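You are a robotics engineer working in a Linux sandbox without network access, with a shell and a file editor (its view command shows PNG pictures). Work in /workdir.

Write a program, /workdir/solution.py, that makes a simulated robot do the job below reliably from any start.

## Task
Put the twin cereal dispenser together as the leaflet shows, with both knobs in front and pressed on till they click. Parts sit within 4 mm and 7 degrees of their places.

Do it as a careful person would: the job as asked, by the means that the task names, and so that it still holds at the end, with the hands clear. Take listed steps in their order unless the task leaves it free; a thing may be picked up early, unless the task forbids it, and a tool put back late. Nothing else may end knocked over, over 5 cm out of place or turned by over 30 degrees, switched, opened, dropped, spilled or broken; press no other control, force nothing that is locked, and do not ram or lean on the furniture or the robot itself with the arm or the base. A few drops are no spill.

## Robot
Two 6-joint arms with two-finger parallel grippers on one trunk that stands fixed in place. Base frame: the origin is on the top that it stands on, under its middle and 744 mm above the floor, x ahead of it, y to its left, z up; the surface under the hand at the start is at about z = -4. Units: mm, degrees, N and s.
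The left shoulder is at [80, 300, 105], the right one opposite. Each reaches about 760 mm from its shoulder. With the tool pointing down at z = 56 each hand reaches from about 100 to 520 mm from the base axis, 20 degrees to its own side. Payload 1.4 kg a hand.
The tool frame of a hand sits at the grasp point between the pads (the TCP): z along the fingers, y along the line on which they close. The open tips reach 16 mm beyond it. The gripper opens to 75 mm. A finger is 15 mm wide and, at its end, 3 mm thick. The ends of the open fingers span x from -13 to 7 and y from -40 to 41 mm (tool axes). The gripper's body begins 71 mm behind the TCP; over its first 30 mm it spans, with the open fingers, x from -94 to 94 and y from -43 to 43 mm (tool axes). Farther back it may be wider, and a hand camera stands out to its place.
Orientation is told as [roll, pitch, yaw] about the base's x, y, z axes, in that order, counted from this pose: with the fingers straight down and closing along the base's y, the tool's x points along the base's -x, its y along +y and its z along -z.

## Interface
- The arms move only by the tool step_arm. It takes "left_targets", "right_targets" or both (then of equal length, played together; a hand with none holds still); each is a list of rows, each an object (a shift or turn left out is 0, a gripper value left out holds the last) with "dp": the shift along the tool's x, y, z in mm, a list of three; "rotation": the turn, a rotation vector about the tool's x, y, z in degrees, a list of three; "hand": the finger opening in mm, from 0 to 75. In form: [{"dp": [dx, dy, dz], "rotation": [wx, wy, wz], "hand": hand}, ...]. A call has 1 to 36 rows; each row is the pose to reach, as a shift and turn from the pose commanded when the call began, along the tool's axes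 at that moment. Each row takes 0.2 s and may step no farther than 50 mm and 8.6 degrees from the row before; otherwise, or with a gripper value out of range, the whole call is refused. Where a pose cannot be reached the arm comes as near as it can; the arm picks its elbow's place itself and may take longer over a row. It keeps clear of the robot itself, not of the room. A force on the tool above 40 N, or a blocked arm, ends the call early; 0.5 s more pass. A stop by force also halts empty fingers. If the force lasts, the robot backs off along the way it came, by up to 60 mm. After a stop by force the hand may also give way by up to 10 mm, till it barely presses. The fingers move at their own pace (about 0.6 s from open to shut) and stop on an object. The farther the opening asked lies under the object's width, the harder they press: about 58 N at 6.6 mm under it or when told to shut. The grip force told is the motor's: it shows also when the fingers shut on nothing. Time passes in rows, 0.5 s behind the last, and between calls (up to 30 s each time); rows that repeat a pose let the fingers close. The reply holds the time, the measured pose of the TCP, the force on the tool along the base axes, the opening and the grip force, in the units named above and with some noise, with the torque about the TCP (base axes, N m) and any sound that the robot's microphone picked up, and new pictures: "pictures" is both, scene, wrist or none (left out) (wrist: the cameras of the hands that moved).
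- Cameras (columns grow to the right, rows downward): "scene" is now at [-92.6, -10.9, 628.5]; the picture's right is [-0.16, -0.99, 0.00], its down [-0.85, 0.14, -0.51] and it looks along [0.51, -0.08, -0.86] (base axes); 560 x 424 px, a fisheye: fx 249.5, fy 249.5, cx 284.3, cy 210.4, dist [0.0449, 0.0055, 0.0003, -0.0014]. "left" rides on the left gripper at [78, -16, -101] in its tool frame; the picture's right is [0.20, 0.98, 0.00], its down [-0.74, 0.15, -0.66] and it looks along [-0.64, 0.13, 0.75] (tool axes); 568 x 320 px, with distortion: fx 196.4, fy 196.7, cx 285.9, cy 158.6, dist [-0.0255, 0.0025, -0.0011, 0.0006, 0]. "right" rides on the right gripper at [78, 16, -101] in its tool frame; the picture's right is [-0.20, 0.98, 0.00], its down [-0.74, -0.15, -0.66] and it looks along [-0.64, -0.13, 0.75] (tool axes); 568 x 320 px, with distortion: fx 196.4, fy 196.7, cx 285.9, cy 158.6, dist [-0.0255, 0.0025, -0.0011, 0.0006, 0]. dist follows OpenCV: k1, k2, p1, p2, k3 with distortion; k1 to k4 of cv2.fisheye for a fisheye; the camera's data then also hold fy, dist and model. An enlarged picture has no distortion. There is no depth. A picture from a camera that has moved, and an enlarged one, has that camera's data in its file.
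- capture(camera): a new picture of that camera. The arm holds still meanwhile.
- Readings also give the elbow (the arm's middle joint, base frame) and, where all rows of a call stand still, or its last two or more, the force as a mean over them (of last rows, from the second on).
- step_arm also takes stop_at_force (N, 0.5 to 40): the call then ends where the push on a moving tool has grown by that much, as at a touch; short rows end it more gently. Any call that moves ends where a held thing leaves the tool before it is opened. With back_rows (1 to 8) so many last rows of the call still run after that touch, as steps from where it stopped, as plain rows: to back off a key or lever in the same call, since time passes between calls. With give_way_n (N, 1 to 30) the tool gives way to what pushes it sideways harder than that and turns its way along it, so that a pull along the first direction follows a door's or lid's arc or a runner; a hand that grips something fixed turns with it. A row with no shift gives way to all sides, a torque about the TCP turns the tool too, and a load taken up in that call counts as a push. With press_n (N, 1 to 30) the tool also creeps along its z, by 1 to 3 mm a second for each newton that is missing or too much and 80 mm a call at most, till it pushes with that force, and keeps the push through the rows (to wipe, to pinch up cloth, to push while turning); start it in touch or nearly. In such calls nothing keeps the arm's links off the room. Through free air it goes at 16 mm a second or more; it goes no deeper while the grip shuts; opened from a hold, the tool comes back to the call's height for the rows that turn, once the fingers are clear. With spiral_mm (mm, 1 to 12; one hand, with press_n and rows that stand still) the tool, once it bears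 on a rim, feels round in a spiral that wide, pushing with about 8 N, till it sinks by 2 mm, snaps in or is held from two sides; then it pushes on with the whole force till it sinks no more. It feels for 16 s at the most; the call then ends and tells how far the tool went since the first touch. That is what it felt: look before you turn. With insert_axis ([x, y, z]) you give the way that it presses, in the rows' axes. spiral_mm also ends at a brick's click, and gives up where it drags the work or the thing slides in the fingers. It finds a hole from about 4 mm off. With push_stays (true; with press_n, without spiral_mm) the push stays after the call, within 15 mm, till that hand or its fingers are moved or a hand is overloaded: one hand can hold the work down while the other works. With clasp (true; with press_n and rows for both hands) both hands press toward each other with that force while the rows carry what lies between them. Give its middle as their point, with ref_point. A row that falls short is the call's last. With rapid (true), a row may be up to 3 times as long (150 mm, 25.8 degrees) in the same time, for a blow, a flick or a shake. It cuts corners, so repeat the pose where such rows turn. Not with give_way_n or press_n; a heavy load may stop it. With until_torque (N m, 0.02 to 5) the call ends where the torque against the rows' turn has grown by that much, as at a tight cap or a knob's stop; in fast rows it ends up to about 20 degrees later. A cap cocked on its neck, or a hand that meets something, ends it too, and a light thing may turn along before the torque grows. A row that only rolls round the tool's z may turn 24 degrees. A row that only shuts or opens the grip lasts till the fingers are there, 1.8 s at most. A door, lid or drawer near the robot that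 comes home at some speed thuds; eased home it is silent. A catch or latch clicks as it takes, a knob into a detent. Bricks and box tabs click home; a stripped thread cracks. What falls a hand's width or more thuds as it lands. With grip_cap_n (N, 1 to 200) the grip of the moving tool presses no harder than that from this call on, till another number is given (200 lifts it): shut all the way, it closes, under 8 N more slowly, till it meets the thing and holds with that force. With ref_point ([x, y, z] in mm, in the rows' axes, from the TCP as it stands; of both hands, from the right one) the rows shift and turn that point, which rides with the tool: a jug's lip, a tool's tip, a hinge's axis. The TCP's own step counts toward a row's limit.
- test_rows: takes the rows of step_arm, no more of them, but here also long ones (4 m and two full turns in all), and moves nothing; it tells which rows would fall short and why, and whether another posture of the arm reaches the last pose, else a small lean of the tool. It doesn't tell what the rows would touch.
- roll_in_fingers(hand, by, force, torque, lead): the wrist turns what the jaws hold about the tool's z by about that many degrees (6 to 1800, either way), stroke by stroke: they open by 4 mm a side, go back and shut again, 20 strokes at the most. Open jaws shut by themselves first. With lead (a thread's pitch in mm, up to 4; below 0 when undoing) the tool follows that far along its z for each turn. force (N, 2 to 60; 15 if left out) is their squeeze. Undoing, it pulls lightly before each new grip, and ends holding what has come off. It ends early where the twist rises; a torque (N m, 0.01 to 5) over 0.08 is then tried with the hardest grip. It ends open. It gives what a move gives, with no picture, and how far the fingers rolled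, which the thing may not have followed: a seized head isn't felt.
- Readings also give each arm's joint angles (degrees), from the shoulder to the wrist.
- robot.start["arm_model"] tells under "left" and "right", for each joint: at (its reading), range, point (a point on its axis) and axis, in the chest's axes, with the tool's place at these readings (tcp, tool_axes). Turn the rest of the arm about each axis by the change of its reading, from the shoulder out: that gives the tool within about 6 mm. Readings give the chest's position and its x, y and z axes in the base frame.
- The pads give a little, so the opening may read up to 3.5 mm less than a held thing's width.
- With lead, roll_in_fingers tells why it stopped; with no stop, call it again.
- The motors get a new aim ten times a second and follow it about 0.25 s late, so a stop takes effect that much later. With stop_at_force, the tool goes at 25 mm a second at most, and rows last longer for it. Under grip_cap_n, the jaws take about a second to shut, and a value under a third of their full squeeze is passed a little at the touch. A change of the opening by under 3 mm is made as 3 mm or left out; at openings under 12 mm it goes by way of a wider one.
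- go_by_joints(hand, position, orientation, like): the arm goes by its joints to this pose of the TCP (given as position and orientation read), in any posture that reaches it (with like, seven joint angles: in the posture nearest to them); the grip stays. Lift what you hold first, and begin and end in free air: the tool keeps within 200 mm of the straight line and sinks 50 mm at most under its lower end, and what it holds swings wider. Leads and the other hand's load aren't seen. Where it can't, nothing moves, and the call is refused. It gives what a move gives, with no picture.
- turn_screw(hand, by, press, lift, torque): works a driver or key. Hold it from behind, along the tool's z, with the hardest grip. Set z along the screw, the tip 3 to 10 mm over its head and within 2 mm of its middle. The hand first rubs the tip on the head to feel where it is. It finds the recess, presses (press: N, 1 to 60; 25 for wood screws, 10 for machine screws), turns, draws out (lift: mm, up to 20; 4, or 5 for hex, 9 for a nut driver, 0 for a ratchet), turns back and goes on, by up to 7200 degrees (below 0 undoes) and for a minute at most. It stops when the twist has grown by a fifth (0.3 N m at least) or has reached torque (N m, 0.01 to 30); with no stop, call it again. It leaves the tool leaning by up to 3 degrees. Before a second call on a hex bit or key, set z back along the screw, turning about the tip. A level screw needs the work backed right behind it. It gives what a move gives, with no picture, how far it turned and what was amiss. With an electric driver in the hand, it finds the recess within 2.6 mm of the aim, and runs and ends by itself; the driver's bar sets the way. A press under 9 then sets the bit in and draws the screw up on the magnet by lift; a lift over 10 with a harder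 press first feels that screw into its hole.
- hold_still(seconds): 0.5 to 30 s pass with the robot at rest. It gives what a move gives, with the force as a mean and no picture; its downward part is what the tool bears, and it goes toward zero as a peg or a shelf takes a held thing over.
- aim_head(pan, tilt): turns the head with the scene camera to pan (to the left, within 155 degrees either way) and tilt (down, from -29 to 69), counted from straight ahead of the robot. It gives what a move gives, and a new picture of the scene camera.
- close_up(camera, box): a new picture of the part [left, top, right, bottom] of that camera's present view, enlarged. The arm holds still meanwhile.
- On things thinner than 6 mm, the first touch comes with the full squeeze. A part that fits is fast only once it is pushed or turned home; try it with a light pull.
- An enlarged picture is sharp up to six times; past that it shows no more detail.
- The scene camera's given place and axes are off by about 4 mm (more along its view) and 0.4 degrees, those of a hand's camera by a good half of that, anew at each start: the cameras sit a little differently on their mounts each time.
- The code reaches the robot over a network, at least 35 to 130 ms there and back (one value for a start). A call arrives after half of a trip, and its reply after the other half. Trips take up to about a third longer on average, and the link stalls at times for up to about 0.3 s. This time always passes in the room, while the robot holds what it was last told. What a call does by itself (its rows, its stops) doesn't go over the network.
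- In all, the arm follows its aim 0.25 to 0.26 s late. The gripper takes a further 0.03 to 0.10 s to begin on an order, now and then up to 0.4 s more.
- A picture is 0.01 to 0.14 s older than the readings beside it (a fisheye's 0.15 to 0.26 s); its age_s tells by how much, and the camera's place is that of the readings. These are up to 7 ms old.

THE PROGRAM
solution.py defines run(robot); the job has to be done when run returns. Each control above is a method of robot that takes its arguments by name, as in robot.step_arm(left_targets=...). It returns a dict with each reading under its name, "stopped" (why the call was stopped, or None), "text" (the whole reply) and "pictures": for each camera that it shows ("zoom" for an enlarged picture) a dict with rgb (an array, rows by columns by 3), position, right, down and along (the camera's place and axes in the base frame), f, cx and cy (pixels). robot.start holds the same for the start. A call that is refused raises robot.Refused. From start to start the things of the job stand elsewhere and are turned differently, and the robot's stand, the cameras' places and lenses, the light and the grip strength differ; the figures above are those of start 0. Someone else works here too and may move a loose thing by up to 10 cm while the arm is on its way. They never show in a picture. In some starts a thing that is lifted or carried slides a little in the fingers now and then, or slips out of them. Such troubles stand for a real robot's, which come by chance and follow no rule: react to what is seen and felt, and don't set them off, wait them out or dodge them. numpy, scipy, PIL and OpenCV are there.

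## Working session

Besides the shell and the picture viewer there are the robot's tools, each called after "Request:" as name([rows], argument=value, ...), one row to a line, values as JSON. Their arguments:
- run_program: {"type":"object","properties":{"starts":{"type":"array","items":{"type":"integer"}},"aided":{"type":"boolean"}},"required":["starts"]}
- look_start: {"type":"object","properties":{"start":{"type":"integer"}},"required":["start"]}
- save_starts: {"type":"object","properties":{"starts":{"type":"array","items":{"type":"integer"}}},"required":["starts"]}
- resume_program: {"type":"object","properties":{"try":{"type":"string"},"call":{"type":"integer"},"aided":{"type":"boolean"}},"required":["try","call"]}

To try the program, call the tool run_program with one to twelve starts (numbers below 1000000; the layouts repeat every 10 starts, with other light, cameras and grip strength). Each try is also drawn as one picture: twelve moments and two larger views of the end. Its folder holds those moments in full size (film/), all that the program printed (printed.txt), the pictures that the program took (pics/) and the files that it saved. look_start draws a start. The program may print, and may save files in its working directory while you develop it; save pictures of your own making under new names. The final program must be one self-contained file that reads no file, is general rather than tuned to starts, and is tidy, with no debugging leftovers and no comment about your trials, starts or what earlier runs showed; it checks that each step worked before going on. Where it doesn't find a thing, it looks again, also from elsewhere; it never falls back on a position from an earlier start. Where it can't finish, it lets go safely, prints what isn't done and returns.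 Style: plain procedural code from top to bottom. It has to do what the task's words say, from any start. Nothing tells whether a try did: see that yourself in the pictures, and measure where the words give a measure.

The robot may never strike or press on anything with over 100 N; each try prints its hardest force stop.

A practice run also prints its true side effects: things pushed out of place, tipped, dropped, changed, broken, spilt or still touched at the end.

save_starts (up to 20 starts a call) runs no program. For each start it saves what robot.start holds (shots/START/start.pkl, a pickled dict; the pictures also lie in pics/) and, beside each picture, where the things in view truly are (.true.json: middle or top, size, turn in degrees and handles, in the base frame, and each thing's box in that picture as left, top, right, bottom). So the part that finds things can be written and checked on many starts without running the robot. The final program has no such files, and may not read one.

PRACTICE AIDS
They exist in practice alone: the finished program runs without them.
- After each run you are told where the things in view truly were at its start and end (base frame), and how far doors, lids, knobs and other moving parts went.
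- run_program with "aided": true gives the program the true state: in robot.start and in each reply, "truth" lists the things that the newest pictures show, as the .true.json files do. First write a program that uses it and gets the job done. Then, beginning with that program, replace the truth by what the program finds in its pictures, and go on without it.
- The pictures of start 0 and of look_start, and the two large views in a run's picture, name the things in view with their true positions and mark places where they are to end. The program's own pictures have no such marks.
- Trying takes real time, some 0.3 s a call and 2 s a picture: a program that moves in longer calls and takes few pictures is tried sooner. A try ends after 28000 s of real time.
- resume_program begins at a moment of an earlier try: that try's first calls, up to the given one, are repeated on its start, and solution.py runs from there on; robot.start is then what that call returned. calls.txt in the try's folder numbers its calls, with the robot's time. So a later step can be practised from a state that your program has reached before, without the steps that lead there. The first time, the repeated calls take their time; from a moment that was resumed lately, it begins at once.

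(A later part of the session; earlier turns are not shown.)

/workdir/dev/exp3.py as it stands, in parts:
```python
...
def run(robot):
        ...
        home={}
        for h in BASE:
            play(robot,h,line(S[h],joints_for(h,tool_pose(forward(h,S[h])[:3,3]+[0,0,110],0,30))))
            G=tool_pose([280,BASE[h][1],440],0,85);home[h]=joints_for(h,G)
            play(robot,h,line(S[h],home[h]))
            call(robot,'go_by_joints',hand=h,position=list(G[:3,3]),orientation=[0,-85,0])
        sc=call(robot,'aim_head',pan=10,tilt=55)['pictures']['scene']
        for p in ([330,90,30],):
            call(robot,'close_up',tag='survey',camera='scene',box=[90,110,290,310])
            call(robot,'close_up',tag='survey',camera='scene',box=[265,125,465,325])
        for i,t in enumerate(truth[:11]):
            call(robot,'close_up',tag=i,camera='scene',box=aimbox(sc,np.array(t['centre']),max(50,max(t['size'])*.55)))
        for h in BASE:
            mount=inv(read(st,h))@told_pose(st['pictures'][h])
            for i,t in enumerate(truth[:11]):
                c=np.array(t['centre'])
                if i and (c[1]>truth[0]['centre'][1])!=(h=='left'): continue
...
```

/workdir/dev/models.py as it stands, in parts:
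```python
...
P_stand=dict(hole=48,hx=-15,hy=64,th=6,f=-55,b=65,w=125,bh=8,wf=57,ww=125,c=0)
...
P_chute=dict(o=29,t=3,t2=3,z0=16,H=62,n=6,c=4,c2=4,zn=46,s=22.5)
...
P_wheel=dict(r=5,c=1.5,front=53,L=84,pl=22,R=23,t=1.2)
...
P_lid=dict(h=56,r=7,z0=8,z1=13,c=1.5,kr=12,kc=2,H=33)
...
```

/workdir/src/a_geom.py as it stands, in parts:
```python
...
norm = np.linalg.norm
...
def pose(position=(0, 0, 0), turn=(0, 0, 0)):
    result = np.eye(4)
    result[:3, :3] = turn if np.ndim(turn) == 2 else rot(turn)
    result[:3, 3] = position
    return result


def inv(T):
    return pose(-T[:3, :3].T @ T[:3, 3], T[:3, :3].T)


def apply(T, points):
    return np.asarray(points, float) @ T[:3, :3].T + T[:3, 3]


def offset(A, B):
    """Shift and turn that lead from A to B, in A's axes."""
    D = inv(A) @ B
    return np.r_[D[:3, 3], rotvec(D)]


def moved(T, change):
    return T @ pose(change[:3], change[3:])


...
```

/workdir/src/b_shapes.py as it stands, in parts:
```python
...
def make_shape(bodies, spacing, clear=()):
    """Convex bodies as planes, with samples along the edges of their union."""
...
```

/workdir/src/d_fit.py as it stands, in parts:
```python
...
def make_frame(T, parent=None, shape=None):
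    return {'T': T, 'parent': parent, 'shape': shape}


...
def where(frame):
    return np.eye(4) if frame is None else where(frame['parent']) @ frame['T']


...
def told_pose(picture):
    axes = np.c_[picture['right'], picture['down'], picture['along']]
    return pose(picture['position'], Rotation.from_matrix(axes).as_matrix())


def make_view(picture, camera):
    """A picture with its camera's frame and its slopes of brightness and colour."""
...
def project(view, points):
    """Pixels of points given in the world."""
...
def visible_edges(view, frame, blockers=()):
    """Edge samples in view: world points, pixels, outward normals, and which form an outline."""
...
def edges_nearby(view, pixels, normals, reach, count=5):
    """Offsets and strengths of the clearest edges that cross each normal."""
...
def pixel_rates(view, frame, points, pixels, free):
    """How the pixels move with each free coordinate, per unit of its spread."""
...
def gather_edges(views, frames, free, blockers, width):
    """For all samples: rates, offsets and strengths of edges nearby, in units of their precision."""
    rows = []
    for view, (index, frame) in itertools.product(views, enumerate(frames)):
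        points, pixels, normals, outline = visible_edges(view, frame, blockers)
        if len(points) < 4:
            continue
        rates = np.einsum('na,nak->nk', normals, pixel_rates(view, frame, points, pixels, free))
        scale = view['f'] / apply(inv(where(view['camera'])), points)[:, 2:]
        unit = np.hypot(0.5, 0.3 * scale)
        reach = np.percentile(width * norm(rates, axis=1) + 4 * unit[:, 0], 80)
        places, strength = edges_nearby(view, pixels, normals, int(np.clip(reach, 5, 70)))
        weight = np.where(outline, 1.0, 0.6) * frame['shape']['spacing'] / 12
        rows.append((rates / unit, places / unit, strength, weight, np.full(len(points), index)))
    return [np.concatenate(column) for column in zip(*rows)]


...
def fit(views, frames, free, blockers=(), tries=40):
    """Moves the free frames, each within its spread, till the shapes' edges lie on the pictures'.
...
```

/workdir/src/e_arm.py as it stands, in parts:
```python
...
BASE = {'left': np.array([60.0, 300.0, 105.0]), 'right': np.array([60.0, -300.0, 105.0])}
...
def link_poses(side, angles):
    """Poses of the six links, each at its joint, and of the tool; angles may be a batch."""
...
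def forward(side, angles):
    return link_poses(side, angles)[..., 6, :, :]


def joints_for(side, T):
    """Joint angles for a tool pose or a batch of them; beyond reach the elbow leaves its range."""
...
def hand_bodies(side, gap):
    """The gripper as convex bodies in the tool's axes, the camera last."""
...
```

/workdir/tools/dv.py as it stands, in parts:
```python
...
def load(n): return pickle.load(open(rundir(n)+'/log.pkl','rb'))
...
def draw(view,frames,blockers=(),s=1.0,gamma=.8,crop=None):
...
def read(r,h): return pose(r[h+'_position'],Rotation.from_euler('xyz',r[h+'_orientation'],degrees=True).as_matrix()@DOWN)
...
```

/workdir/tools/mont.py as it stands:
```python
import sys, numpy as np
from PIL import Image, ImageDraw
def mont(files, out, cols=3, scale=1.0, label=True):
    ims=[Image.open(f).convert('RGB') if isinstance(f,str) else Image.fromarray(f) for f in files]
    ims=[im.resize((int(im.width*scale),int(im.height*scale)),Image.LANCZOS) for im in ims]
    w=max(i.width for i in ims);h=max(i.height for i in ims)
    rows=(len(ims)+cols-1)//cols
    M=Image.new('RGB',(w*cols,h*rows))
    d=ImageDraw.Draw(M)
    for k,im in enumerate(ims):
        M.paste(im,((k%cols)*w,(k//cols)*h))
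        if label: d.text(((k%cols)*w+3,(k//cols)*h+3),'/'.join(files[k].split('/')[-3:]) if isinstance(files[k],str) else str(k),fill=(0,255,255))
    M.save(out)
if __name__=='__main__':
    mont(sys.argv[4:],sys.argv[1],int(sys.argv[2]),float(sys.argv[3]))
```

```bash
cd /workdir && cat > /tmp/t.py <<'EOF'
exec(open('/workdir/tools/dv.py').read());exec(open('/workdir/dev/models.py').read())
P_stand.update(b=70,f=-50,hx=-10,th=5,wf=62);P_chute.update(zn=40);P_wheel.update(pl=23,front=52);P_lid.update(kr=13)
SH={n:globals()['m_'+n](globals()['P_'+n]) for n in 'stand chute wheel knob lid hopper'.split()}
HS={h:dict(make_shape(hand_bodies(h,75)[:5],10),grown=3) for h in BASE}
ims=[];OUT={}
for s in (0,26,7):
    L=load((6,s));st=L[0][2];T=st['truth'];z0=np.mean([t['centre'][2]-(t['size'][1 if t['tilt'] else 2])/2 for t in T[:11]])
    F=[]
    for t in T[:11]:
        n=t['name'].split()[-1];z=z0+dict(wheel=20.5,knob=16.7).get(n,0)
        F.append(make_frame(pose(t['centre'][:2]+[z],[0,0,t['yaw']+90])@pose([10 if n=='wheel' else 0,0,0]),None,SH[n]))
    for n,k,r,c in L:
        if n=='step_arm' and r['pictures']:
            h=list(r['pictures'])[0];pic=r['pictures'][h]
            hand=make_frame(read(r,h),None,HS[h]);cam=make_frame(inv(hand['T'])@told_pose(pic),hand);v=make_view(pic,cam)
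            FF=[f for f in F if f['shape'] is not SH['hopper']]
            f,C=fit([v],FF,[(hand,[5,5,5,3,3,3])],F+[hand],tries=200)
            f,C=fit([v],FF,[(hand,[5,5,5,1,1,1])],F+[hand],tries=60)
            print(s,h[0],joints_for(h,read(r,h)).round().astype(int),round(f[0],2),offset(read(r,h),hand['T']))
            ims.append(draw(v,F,F+[hand]))
mont(ims[::8],'v/a.png',3)
EOF
time python3 /tmp/t.py
```

```text
0 l [-30  -6  89  81   1   5] 0.3 [ 8.37  9.67 -3.78  0.60  4.43  1.93]
0 l [-32 -47 118  66   7   8] 0.38 [ 14.22   5.46   0.78   0.53   4.23   1.72]
0 l [-55 -22 122  41 -12 -15] 0.39 [13.03 16.78  3.97 -0.77  4.54  3.16]
0 l [-49   7  81  74 -10 -29] 0.41 [ 4.24 16.16  1.66 -1.62  4.29  3.48]
0 l [-44   4  88  71 -10 -28] 0.41 [ 3.91 13.62  1.97 -1.51  4.56  3.29]
0 l [-62 -12 110  55 -27 -41] 0.42 [ 5.31 19.01  6.58 -2.32  4.07  4.33]
0 l [-71  -8 113  58 -43 -68] 0.39 [ 1.18 16.48  9.75 -3.42  1.84  5.66]
0 l [-48 -20 114  56   0   0] 0.4 [11.82 12.84 -0.03  0.59  5.20  2.54]
0 r [ 67   9  84  73  25  61] 0.43 [-1.36 -8.34  3.58  3.83 -2.46 -2.43]
0 r [ 34  18  77  65 -27 -51] 0.4 [ 8.76  3.11  0.81 -0.61  3.12  0.29]
0 r [ 47   4  95  50  -7 -10] 0.4 [ 6.25 -4.15  2.72  1.48  3.07 -0.49]
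0 r [55 -3 91 65  0  0] 0.36 [ 7.18 -2.01 -4.64  2.72  3.52 -0.18]
0 r [ 28 -13 108  63 -33 -52] 0.46 [12.88 -0.87  0.95 -1.59  2.83  0.88]
0 r [ 37  10  66  81 -20 -39] 0.5 [12.41 -2.29  2.37 -0.64  3.01  0.20]
0 r [ 22   8  81  76 -32 -62] 0.49 [ 5.98  5.44  3.30 -1.17  3.08  0.29]
0 r [ 41   0  84  72  -8 -17] 0.44 [ 6.79 -2.19  0.43  1.16  3.21 -0.32]
26 l [-14  12  77  78  19  57] 0.43 [-4.91 -2.67 -0.82 -2.33 -0.42  2.52]
26 l [-26  -9  87  77  -1  -3] 0.48 [ 1.37 -4.90 -3.01 -0.99 -3.50  2.48]
26 l [  1 -25 121  58  42  54] 0.4 [-1.95  3.07 -4.91 -1.24 -0.73  3.74]
26 l [-46   2  79  80 -13 -35] 0.4 [-2.72 -8.00 -3.39  0.20 -2.14  2.01]
26 l [-25   9  87  67   1   4] 0.5 [ 1.13 -4.16 -6.43 -1.43 -1.82  1.96]
26 l [-46 -16 117  41  -6  -9] 0.44 [ 0.88 -7.50 -3.06 -0.93 -3.31  2.19]
26 l [-33  15  74  76   1   3] 0.46 [-2.72 -6.31 -0.02 -1.05 -2.33  2.24]
26 l [-52  18  77  81 -32 -85] 0.37 [ 2.48 -2.91 -4.41  1.72 -0.58  1.61]
26 r [ 38 -22 128  26 -12 -11] 0.35 [ 2.51  0.91 -9.21  1.42  0.75  4.77]
26 r [ 59 -11 114  41  21  27] 0.33 [-1.15 -0.91 -1.40  0.51 -0.36  3.68]
26 r [ 38  19  65  78 -13 -34] 0.46 [-1.45  3.74  2.86  0.61 -0.07  3.57]
26 r [ 46 -14 119  31 -12 -12] 0.32 [ 5.24  0.07 -6.51  0.66  0.16  4.37]
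26 r [47 18 61 77 -4 -9] 0.4 [-1.38  4.22 -0.86  0.82  0.51  4.39]
26 r [ 69  35  48  77  23  48] 0.34 [-1.83 -2.56 -0.50 -0.29 -0.02  4.42]
26 r [ 25  28  56  79 -19 -46] 0.56 [-3.30  5.48  4.49  0.67  0.16  3.47]
26 r [ 46  14  65  81  -4 -11] 0.4 [ 0.75  4.65  2.29  0.90 -0.50  3.73]
7 l [-62   5  80  80 -22 -54] 0.42 [ 6.48 -9.08 -4.91  1.81 -1.26 -0.41]
7 l [ 16  -9 102  74  36  68] 0.32 [ 8.48  3.50 -9.57 -2.31 -1.48  2.47]
7 l [-29  -2  86  78   2   4] 0.41 [ 1.07 -2.19 -1.15  0.12 -2.62  0.80]
7 l [-40 -29 117  61 -13 -21] 0.37 [ 3.46 -6.37 -5.41  0.84 -2.46  0.13]
7 l [-66   2  89  81 -35 -76] 0.41 [10.24 -6.71 -7.26  1.93 -0.55 -0.88]
7 l [-43 -31 125  55 -16 -23] 0.37 [ 3.63 -6.73 -5.59  1.21 -2.45  0.17]
7 l [-29   1  98  66  19  52] 0.46 [-5.80 -2.48 -4.68 -0.70  0.71  0.09]
7 l [-57 -19 109  69 -22 -45] 0.35 [ 6.73 -7.82 -5.01  1.74 -1.81 -0.21]
7 r [ 64  -7 102  57  22  37] 0.35 [-3.09  8.84 -6.14 -1.27 -1.60  0.35]
7 r [ 62 -22 109  54   2   3] 0.32 [-4.04  4.11 -7.24 -1.03 -2.33 -0.32]
7 r [ 75  -6 106  54  41  56] 0.42 [-1.63  8.54 -6.69 -0.89 -0.37  1.14]
7 r [ 37  15  83  62 -24 -49] 0.43 [-5.48  4.97 -0.05  1.40 -1.90 -0.74]
7 r [ 68   8  92  61  27  52] 0.4 [ 0.47  7.95 -4.47 -1.24 -0.92  0.46]
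7 r [ 70  11  82  60  26  40] 0.43 [-2.31  7.82 -4.48 -1.14 -1.17  0.67]
7 r [ 50  -1 103  43  -7 -11] 0.3 [-5.13  5.44 -4.22 -0.06 -2.13 -0.22]
7 r [58 -1 91 56  6 10] 0.3 [-4.24  1.55 -4.43 -1.50 -2.00  0.14]
real	0m29.555s
user	0m45.184s
sys	0m0.292s
```

View /workdir/v/a.png

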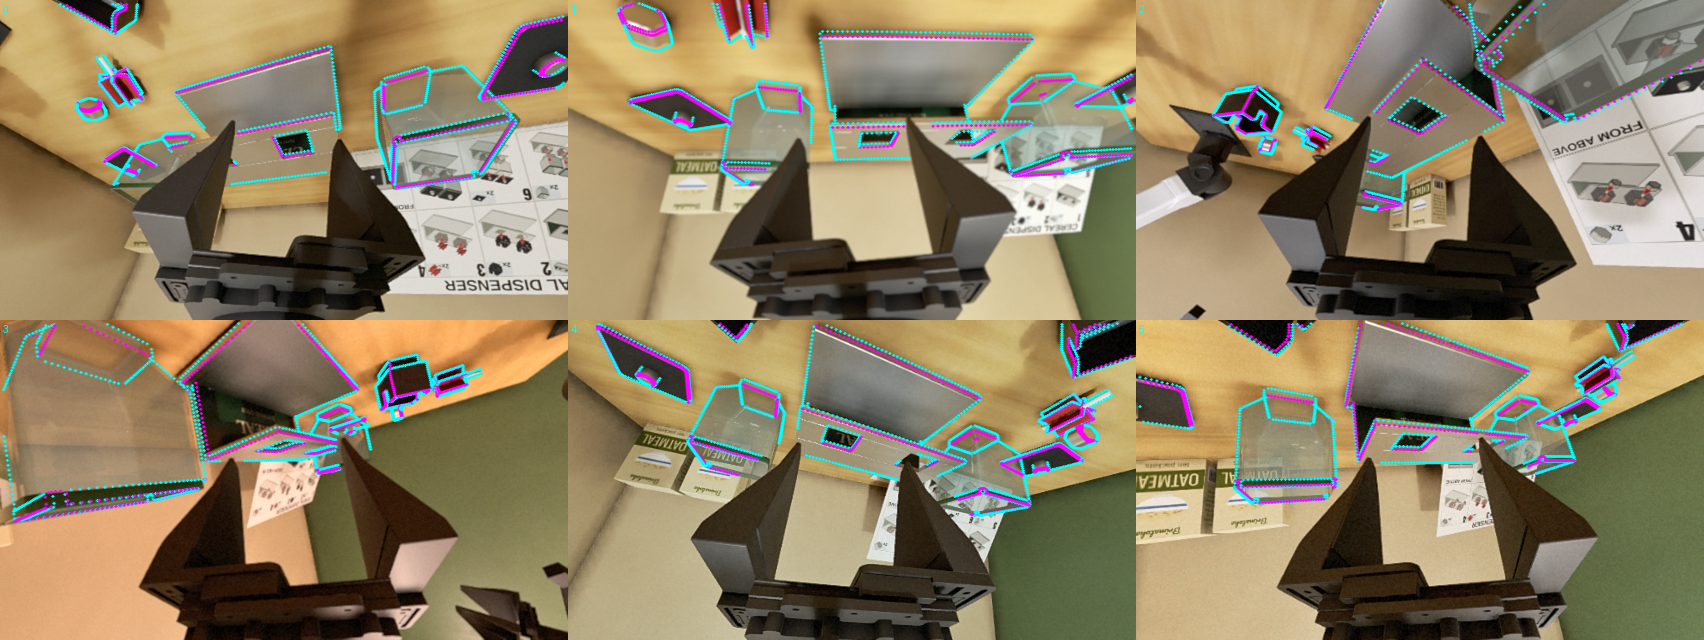

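```bash
cd /workdir && cat > dev/bundle.py <<'EOF'
exec(open('/workdir/tools/dv.py').read());exec(open('/workdir/dev/models.py').read())
from scipy.optimize import least_squares
from scipy.spatial import cKDTree
import os
P_stand.update(b=70,f=-50,hx=-10,th=5,wf=62,c=1);P_chute.update(zn=40);P_wheel.update(pl=23,front=52);P_lid.update(kr=13)
NAMES='stand chute wheel knob lid hopper'.split()
SH={n:globals()['m_'+n](globals()['P_'+n]) for n in NAMES}
HS={h:dict(make_shape(hand_bodies(h,75)[:5],10),grown=3) for h in BASE}
def model(h,q,x):
    Ls=link_poses(h,q);rad=lambda k:(Ls[k,:2,3]-BASE[h][:2])@Ls[0,:2,0]
    g=(rad(4)+rad(6))/2
    tau=np.array([0,(rad(2)-rad(1))*1.2+(rad(3)-rad(1))*1+(g-rad(1))*1,(rad(3)-rad(2))+(g-rad(2)),(g-rad(3)),0])[[0,1,1,1,1,1]]*0
    tau[1]=(rad(2)-rad(1))*1.2+(rad(3)-rad(1))+(g-rad(1));tau[2]=(rad(3)-rad(2))+(g-rad(2));tau[3]=(g-rad(3))*4;tau[4]=300*np.sin(np.radians(q[4]))
    return moved(pose(BASE[h]),x[:6])@pose(-BASE[h])@moved(forward(h,q+x[6:12]+x[12:18]*tau/500),x[18:24])
SIG=np.r_[[1,1,1,.2,.2,.2],[2]*6,[.7]*6,[2,2,2,.3,.3,.3]]
if not os.path.exists('dev/views.pkl'):
  DATA={n:[] for n in NAMES};CAL={}
  for s in (0,26,7):
    L=load((6,s));st=L[0][2];T=st['truth'];z0=np.mean([t['centre'][2]-(t['size'][1 if t['tilt'] else 2])/2 for t in T[:11]])
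    F=[]
    for t in T[:11]:
        n=t['name'].split()[-1];z=z0+dict(wheel=20.5,knob=16.7).get(n,0)
        F.append(make_frame(pose(t['centre'][:2]+[z],[0,0,t['yaw']+90])@pose([10 if n=='wheel' else 0,0,0]),None,SH[n]));F[-1]['n']=n
    for h in BASE:
        obs=[];x=np.zeros(24)
        for n,k,r,c in L:
            if n=='step_arm' and h in r['pictures']:
                pic=r['pictures'][h];q=joints_for(h,read(r,h))
                hand=make_frame(model(h,q,x),None,HS[h]);cam=make_frame(inv(read(r,h))@told_pose(pic),hand);v=make_view(pic,cam)
                FF=[f for f in F if f['shape'] is not SH['hopper']]
                if not obs: f,C=fit([v],FF,[(hand,[5,5,5,3,3,3])],F+[hand],tries=200)
                f,C=fit([v],FF,[(hand,[5,5,5,1,1,1])],F+[hand],tries=60)
                obs.append((q,hand['T']));DATA['stand'].append((pic,inv(F[0]['T'])@where(cam),h,inv(F[0]['T'])@hand['T']))
                res=lambda x:np.r_[np.ravel([offset(model(h,q,x),M)/[1,1,1,.25,.25,.25] for q,M in obs]),x/SIG]
                x=least_squares(res,x).x
        print(s,h,'off',x[6:12],'comp',x[13:17],'mount',x[18:21],'res',np.std([offset(model(h,q,x),M) for q,M in obs],0))
        for i,(n,k,r,c) in enumerate(L):
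            if n=='close_up' and isinstance(c['tag'],int) and (k['camera']==h or k['camera']=='scene' and h=='left'):
                pic=r['pictures']['zoom'];fr=dict(F[c['tag']])
                if k['camera']=='scene': cam=make_frame(told_pose(pic));bl=[]
                else:
                    R=read(L[i-1][2],h);hand=make_frame(model(h,joints_for(h,R),x),None,HS[h]);cam=make_frame(inv(R)@told_pose(pic),hand);bl=[hand]
                v=make_view(pic,cam);T0=fr['T']
                f,C=fit([v],[fr],[(fr,[4,4,3,1,1,1])],bl,tries=150)
                if f[0]>.25: DATA[fr['n']].append((pic,inv(fr['T'])@where(cam),h if bl else None,inv(fr['T'])@hand['T']))
                else: print('   bad',s,i,fr['n'],f)
  pickle.dump(DATA,open('dev/views.pkl','wb'))
DATA=pickle.load(open('dev/views.pkl','rb'))
def bundle(name,P,build,fixed=(),iters=7):
    keys=[k for k in P if k not in fixed];V=[]
    for pic,cam,h,hand in DATA[name]:
        V.append((make_view(pic,make_frame(cam)),make_frame(np.eye(4)),[make_frame(hand,None,HS[h])] if h else []))
    for it,sig in enumerate(np.geomspace(3,.9,iters)):
        sh=build(P);D=[]
        for k in keys:
            s2=build(dict(P,**{k:P[k]+.003}));d,i=cKDTree(np.c_[s2['point'],s2['n1']+s2['n2']]).query(np.c_[sh['point'],sh['n1']+sh['n2']])
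            D.append((s2['point'][i]-sh['point'])/.003*(d<.02)[:,None])
        D=np.array(D);tree=cKDTree(sh['point']);Hs=np.eye(len(keys))*.5;g=np.zeros(len(keys));FS=[]
        for v,fr,bl in V:
            fr['shape']=sh;sp=np.diag([2,2,2,1,1,1.])
            FS.append(fit([v],[fr],[(fr,sp)],bl,tries=10)[0][0])
            pts,px,nr,o=visible_edges(v,fr,bl)
            if len(pts)<20: continue
            idx=tree.query(apply(inv(fr['T']),pts))[1]
            unit=np.hypot(.5,.3*v['f']/apply(inv(where(v['camera'])),pts)[:,2:])
            A=np.einsum('na,nak->nk',nr,pixel_rates(v,fr,pts,px,[(fr,sp)]))/unit
            B=np.array([((project(v,pts+.01*d[idx]@fr['T'][:3,:3].T)-px)*nr).sum(1)*100 for d in D]).T/unit
            pl,stg=edges_nearby(v,px,nr,12);pl=pl/unit
            m=(stg*np.exp(-.5*(pl/sig)**2))**2;share=m/(.03+m.sum(1,keepdims=True))*.3
            Jm=np.c_[A,B];H=(Jm.T*share.sum(1))@Jm;b=(share*pl).sum(1)@Jm;H[:6,:6]+=np.eye(6)
            K=H[6:,:6]@np.linalg.inv(H[:6,:6]);Hs+=H[6:,6:]-K@H[:6,6:];g+=b[6:]-K@b[:6]
        for k,d in zip(keys,np.linalg.solve(Hs,g)): P[k]=max(P[k]+np.clip(d,-1,1),.2) if P[k]>0 else P[k]+np.clip(d,-1,1)
    print(name,len(V),round(np.mean(FS),3),{k:round(float(v),2) for k,v in P.items()})
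    return V
if __name__=='__main__':
    ims=[]
    for n,fx in (('stand',()),('chute',('o','H')),('wheel',('L',)),('knob',('L',)),('lid',('h','H')),('hopper',('h','H'))):
        for rep in range(2): V=bundle(n,globals()['P_'+n],globals()['m_'+n],fx)
        W=[x for x in V if x[2]]
        W.sort(key=lambda x:(lambda p:p[2]/norm(p[:2]))(where(x[0]['camera'])[:3,3]))
        ims+=[draw(v,[fr],bl,s=1.5,gamma=.6,crop=(600,400)) for v,fr,bl in W[:2]]
    mont(ims,'v/a.png',3)
EOF
time python3 dev/bundle.py
```

```text
0 left off [ 1.53  0.79 -0.24  2.94  0.54  3.77] comp [-0.05  0.69  0.32 -0.56] mount [-1.60  2.09 -3.02] res [ 1.86  1.58  1.92  0.23  0.33  0.32]
   bad 0 36 wheel [ 0.19]
   bad 0 48 lid [ 0.25]
   bad 0 54 knob [ 0.19]
   bad 0 56 knob [ 0.10]
   bad 0 58 knob [ 0.11]
0 right off [ 0.47  2.08 -0.71  2.47  2.34 -0.60] comp [-0.75 -0.24  0.51  0.46] mount [ 0.79  0.50 -1.91] res [ 2.38  2.11  2.45  0.36  0.39  0.32]
26 left off [-0.82 -1.24  0.27 -1.43 -0.42  1.30] comp [ 0.34  0.16 -0.24 -0.59] mount [ 0.95 -1.96 -0.34] res [ 2.16  1.87  2.25  0.27  0.51  0.30]
26 right off [ 0.08 -2.11  1.77 -1.36  0.50  4.07] comp [ 0.72 -0.33  1.98 -0.50] mount [-4.98  0.06 -0.08] res [ 1.38  2.56  2.41  0.38  0.61  0.43]
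7 left off [-1.14 -1.29  0.31 -1.82 -0.33 -0.87] comp [ 0.44  0.29  0.33 -1.38] mount [ 3.31  1.44 -3.47] res [ 1.59  1.55  1.58  0.30  0.42  0.34]
7 right off [ 0.80 -1.84  0.16 -2.15 -0.59  0.24] comp [ 0.85  0.14  1.21  0.69] mount [-0.78  0.44 -0.21] res [ 1.07  1.29  1.57  0.30  0.25  0.35]
stand 51 0.628 {'hole': 48.78, 'hx': -8.13, 'hy': 64.46, 'th': 7.19, 'f': -50.63, 'b': 74.68, 'w': 125.85, 'bh': 11.67, 'wf': 62.64, 'ww': 124.19, 'c': 0.2}
stand 51 0.631 {'hole': 48.84, 'hx': -7.98, 'hy': 64.53, 'th': 7.19, 'f': -50.56, 'b': 75.0, 'w': 126.0, 'bh': 11.82, 'wf': 62.98, 'ww': 124.28, 'c': 0.2}
chute 24 0.621 {'o': 29.0, 't': 3.16, 't2': 3.42, 'z0': 18.34, 'H': 62.0, 'n': 5.67, 'c': 3.29, 'c2': 7.0, 'zn': 40.2, 's': 22.85}
chute 24 0.618 {'o': 29.0, 't': 3.11, 't2': 3.42, 'z0': 18.69, 'H': 62.0, 'n': 5.67, 'c': 3.29, 'c2': 6.98, 'zn': 40.23, 's': 22.87}
wheel 23 0.662 {'r': 5.06, 'c': 2.17, 'front': 51.33, 'L': 84.0, 'pl': 23.29, 'R': 22.77, 't': 1.4}
wheel 23 0.662 {'r': 5.06, 'c': 2.15, 'front': 51.35, 'L': 84.0, 'pl': 23.3, 'R': 22.76, 't': 1.41}
knob 18 0.625 {'R': 19.21, 'd': 3.65, 'c': 1.9, 'c2': 2.08, 'L': 12.0}
knob 18 0.625 {'R': 19.23, 'd': 3.67, 'c': 1.91, 'c2': 2.07, 'L': 12.0}
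lid 20 0.695 {'h': 56.0, 'r': 6.84, 'z0': 7.14, 'z1': 12.01, 'c': 2.04, 'kr': 12.81, 'kc': 1.65, 'H': 33.0}
lid 20 0.696 {'h': 56.0, 'r': 6.84, 'z0': 7.12, 'z1': 11.99, 'c': 2.04, 'kr': 12.72, 'kc': 1.56, 'H': 33.0}
hopper 21 0.506 {'h': 55.0, 'r': 4.07, 't': 3.56, 'z0': 140.9, 'H': 150.0, 'b': 54.91, 'zb': 49.78, 'k': 32.61, 'k2': 31.81, 'zk': 11.28}
hopper 21 0.524 {'h': 55.0, 'r': 1.77, 't': 3.58, 'z0': 140.88, 'H': 150.0, 'b': 54.94, 'zb': 49.66, 'k': 32.49, 'k2': 32.04, 'zk': 11.71}
real	1m24.725s
user	1m27.533s
sys	0m0.852s
```

View /workdir/v/a.png

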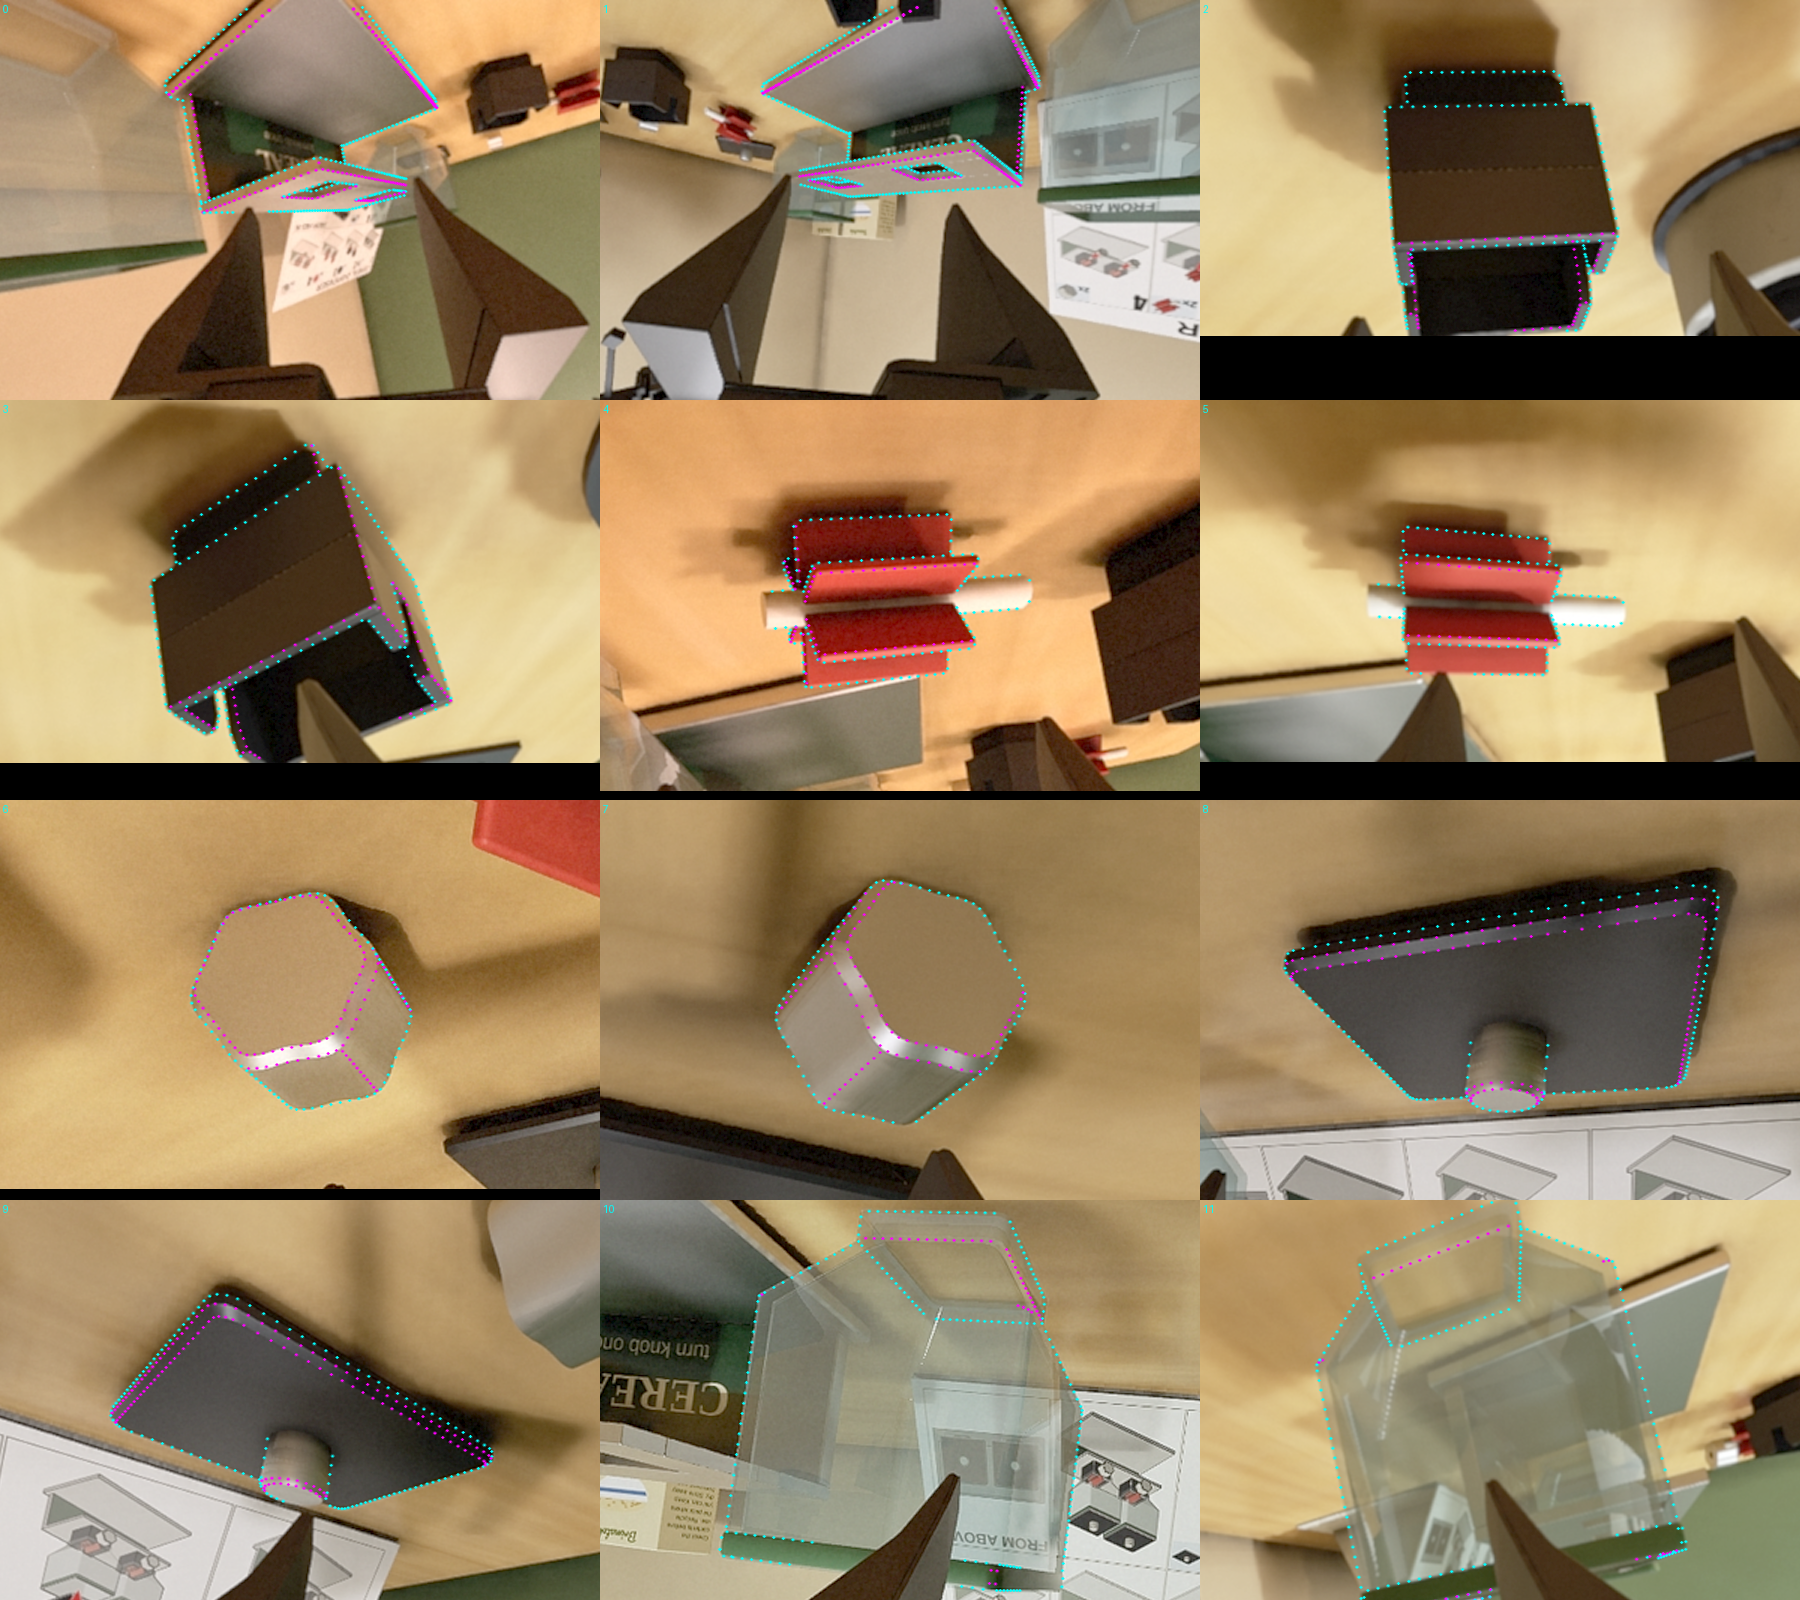

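```bash
cd /workdir && ls -la . src dev tools && cat src/a_geom.py src/b_shapes.py
```

```text
.:
total 64
drwxr-xr-x 10 agent agent  4096 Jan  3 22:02 .
drwxr-xr-x 22 root  root   4096 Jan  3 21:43 ..
drwxr-xr-x  2 agent agent  4096 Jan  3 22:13 dev
drwxr-xr-x  2 agent agent  4096 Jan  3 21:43 pics
drwxr-xr-x 10 agent agent  4096 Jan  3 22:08 runs
drwxr-xr-x 20 agent agent  4096 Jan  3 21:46 shots
-rw-r--r--  1 agent agent 20814 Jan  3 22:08 solution.py
drwxr-xr-x  2 agent agent  4096 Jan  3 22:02 src
drwxr-xr-x  3 agent agent  4096 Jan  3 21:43 start0
drwxr-xr-x  2 agent agent  4096 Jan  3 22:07 tools
drwxr-xr-x  2 agent agent  4096 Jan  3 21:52 v

dev:
total 96384
drwxr-xr-x  2 agent agent     4096 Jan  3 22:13 .
drwxr-xr-x 10 agent agent     4096 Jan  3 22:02 ..
-rw-r--r--  1 agent agent     5513 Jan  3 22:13 bundle.py
-rw-r--r--  1 agent agent     3113 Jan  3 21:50 exp1.py
-rw-r--r--  1 agent agent     2702 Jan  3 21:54 exp2.py
-rw-r--r--  1 agent agent     5272 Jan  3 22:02 exp3.py
-rw-r--r--  1 agent agent     1855 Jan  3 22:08 exp4.py
-rw-r--r--  1 agent agent     1484 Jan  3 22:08 exphead.py
-rw-r--r--  1 agent agent     1635 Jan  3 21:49 kin0.py
-rw-r--r--  1 agent agent     2474 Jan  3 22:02 models.py
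-rw-r--r--  1 agent agent 98646880 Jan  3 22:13 views.pkl

src:
total 36
drwxr-xr-x  2 agent agent 4096 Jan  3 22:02 .
drwxr-xr-x 10 agent agent 4096 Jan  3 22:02 ..
-rw-r--r--  1 agent agent 1560 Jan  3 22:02 a_geom.py
-rw-r--r--  1 agent agent 2376 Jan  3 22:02 b_shapes.py
-rw-r--r--  1 agent agent 9109 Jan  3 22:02 d_fit.py
-rw-r--r--  1 agent agent 4430 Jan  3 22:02 e_arm.py

tools:
total 20
drwxr-xr-x  2 agent agent 4096 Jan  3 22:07 .
drwxr-xr-x 10 agent agent 4096 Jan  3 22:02 ..
-rw-r--r--  1 agent agent 1967 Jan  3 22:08 dv.py
-rw-r--r--  1 agent agent  194 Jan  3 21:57 ld.py
-rw-r--r--  1 agent agent  794 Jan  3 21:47 mont.py
"""Assembles the twin cereal dispenser: chutes, wheels, knobs, hoppers, lids.

Units are mm, degrees and N. A pose is a 4 x 4 matrix. Every part has x pointing
from the dispenser's front to its back and z up.
"""
import itertools

import cv2
import numpy as np
from scipy.spatial import ConvexHull
from scipy.spatial.transform import Rotation

# ---------------------------------------------------------------- geometry

DOWN = np.diag([-1.0, 1.0, -1.0])
norm = np.linalg.norm


def rot(vector):
    return cv2.Rodrigues(np.radians(np.asarray(vector, float)))[0]


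def rotvec(matrix):
    return Rotation.from_matrix(matrix[:3, :3]).as_rotvec(degrees=True)


def pose(position=(0, 0, 0), turn=(0, 0, 0)):
    result = np.eye(4)
    result[:3, :3] = turn if np.ndim(turn) == 2 else rot(turn)
    result[:3, 3] = position
    return result


def inv(T):
    return pose(-T[:3, :3].T @ T[:3, 3], T[:3, :3].T)


def apply(T, points):
    return np.asarray(points, float) @ T[:3, :3].T + T[:3, 3]


def offset(A, B):
    """Shift and turn that lead from A to B, in A's axes."""
    D = inv(A) @ B
    return np.r_[D[:3, 3], rotvec(D)]


def moved(T, change):
    return T @ pose(change[:3], change[3:])


def tool_pose(position, heading=0.0, lean=0.0):
    """Fingers down, then leaned to point towards the heading."""
    return pose(position, rot([0, 0, heading]) @ rot([0, -lean, 0]) @ DOWN)


def bearing(vector):
    return np.degrees(np.arctan2(vector[1], vector[0]))


def wrapped(angle, period=360.0):
    return (angle + period / 2) % period - period / 2


# ---------------------------------------------------------------- shapes

def box(xs, ys, zs):
    return np.array(list(itertools.product(xs, ys, zs)), float)


def ring(radius, level, count=24):
    """A circle about z."""
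    a = np.arange(count) * 2 * np.pi / count
    return np.c_[radius * np.cos(a), radius * np.sin(a), np.full(count, level)]


def rounded_square(half, corner, level):
    arc = ring(corner, level, 16)[:5] + [half - corner, half - corner, 0]
    return np.vstack(around(arc, 4))


def around(points, count, axis=(0, 0, 1)):
    return [points @ rot(np.multiply(axis, 360 * k / count)).T for k in range(count)]


def along_x(*rings):
    return np.vstack(rings)[:, [2, 0, 1]]


def depth_in(solids, points):
    """How deep the points lie in a union of convex solids; below zero outside."""
    return np.max([-(points @ s[:, :3].T + s[:, 3]).max(-1) for s in solids], axis=0)


def make_shape(bodies, spacing, clear=()):
    """Convex bodies as planes, with samples along the edges of their union."""
    solids, samples = [], []
    for corners in bodies:
        hull = ConvexHull(corners)
        solids.append(np.unique(hull.equations.round(5), axis=0))
        for face, others in enumerate(hull.neighbors):
            for k, other in enumerate(others):
                n1, n2 = hull.equations[face, :3], hull.equations[other, :3]
                a, b = corners[np.delete(hull.simplices[face], k)]
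                length = norm(b - a)
                if other < face or n1 @ n2 > 0.9995 or length < 1.5:
                    continue
                count = max(1, round(length / spacing))
                for s in (np.arange(count) + 0.5) / count:
                    samples.append(np.r_[a + s * (b - a), (b - a) / length, n1, n2])
    point, tangent, n1, n2 = np.split(np.array(samples), 4, axis=1)
    circle = ring(0.25, 0, 24) @ rot([0, 0, 7])
    probes = point + circle[:, :1, None] * n1 + circle[:, 1:2, None] * np.cross(tangent, n1)
    filled = (depth_in(solids, probes) > 0).sum(0)
    shared = np.sum([depth_in([s], point) > -0.05 for s in solids], axis=0) > 1
    keep = ~shared | (filled < 11)
    return {'point': point[keep], 'tangent': tangent[keep], 'n1': n1[keep], 'n2': n2[keep],
            'solids': solids, 'bodies': bodies, 'spacing': spacing,
            'opaque': [s for k, s in enumerate(solids) if k not in clear]}
```

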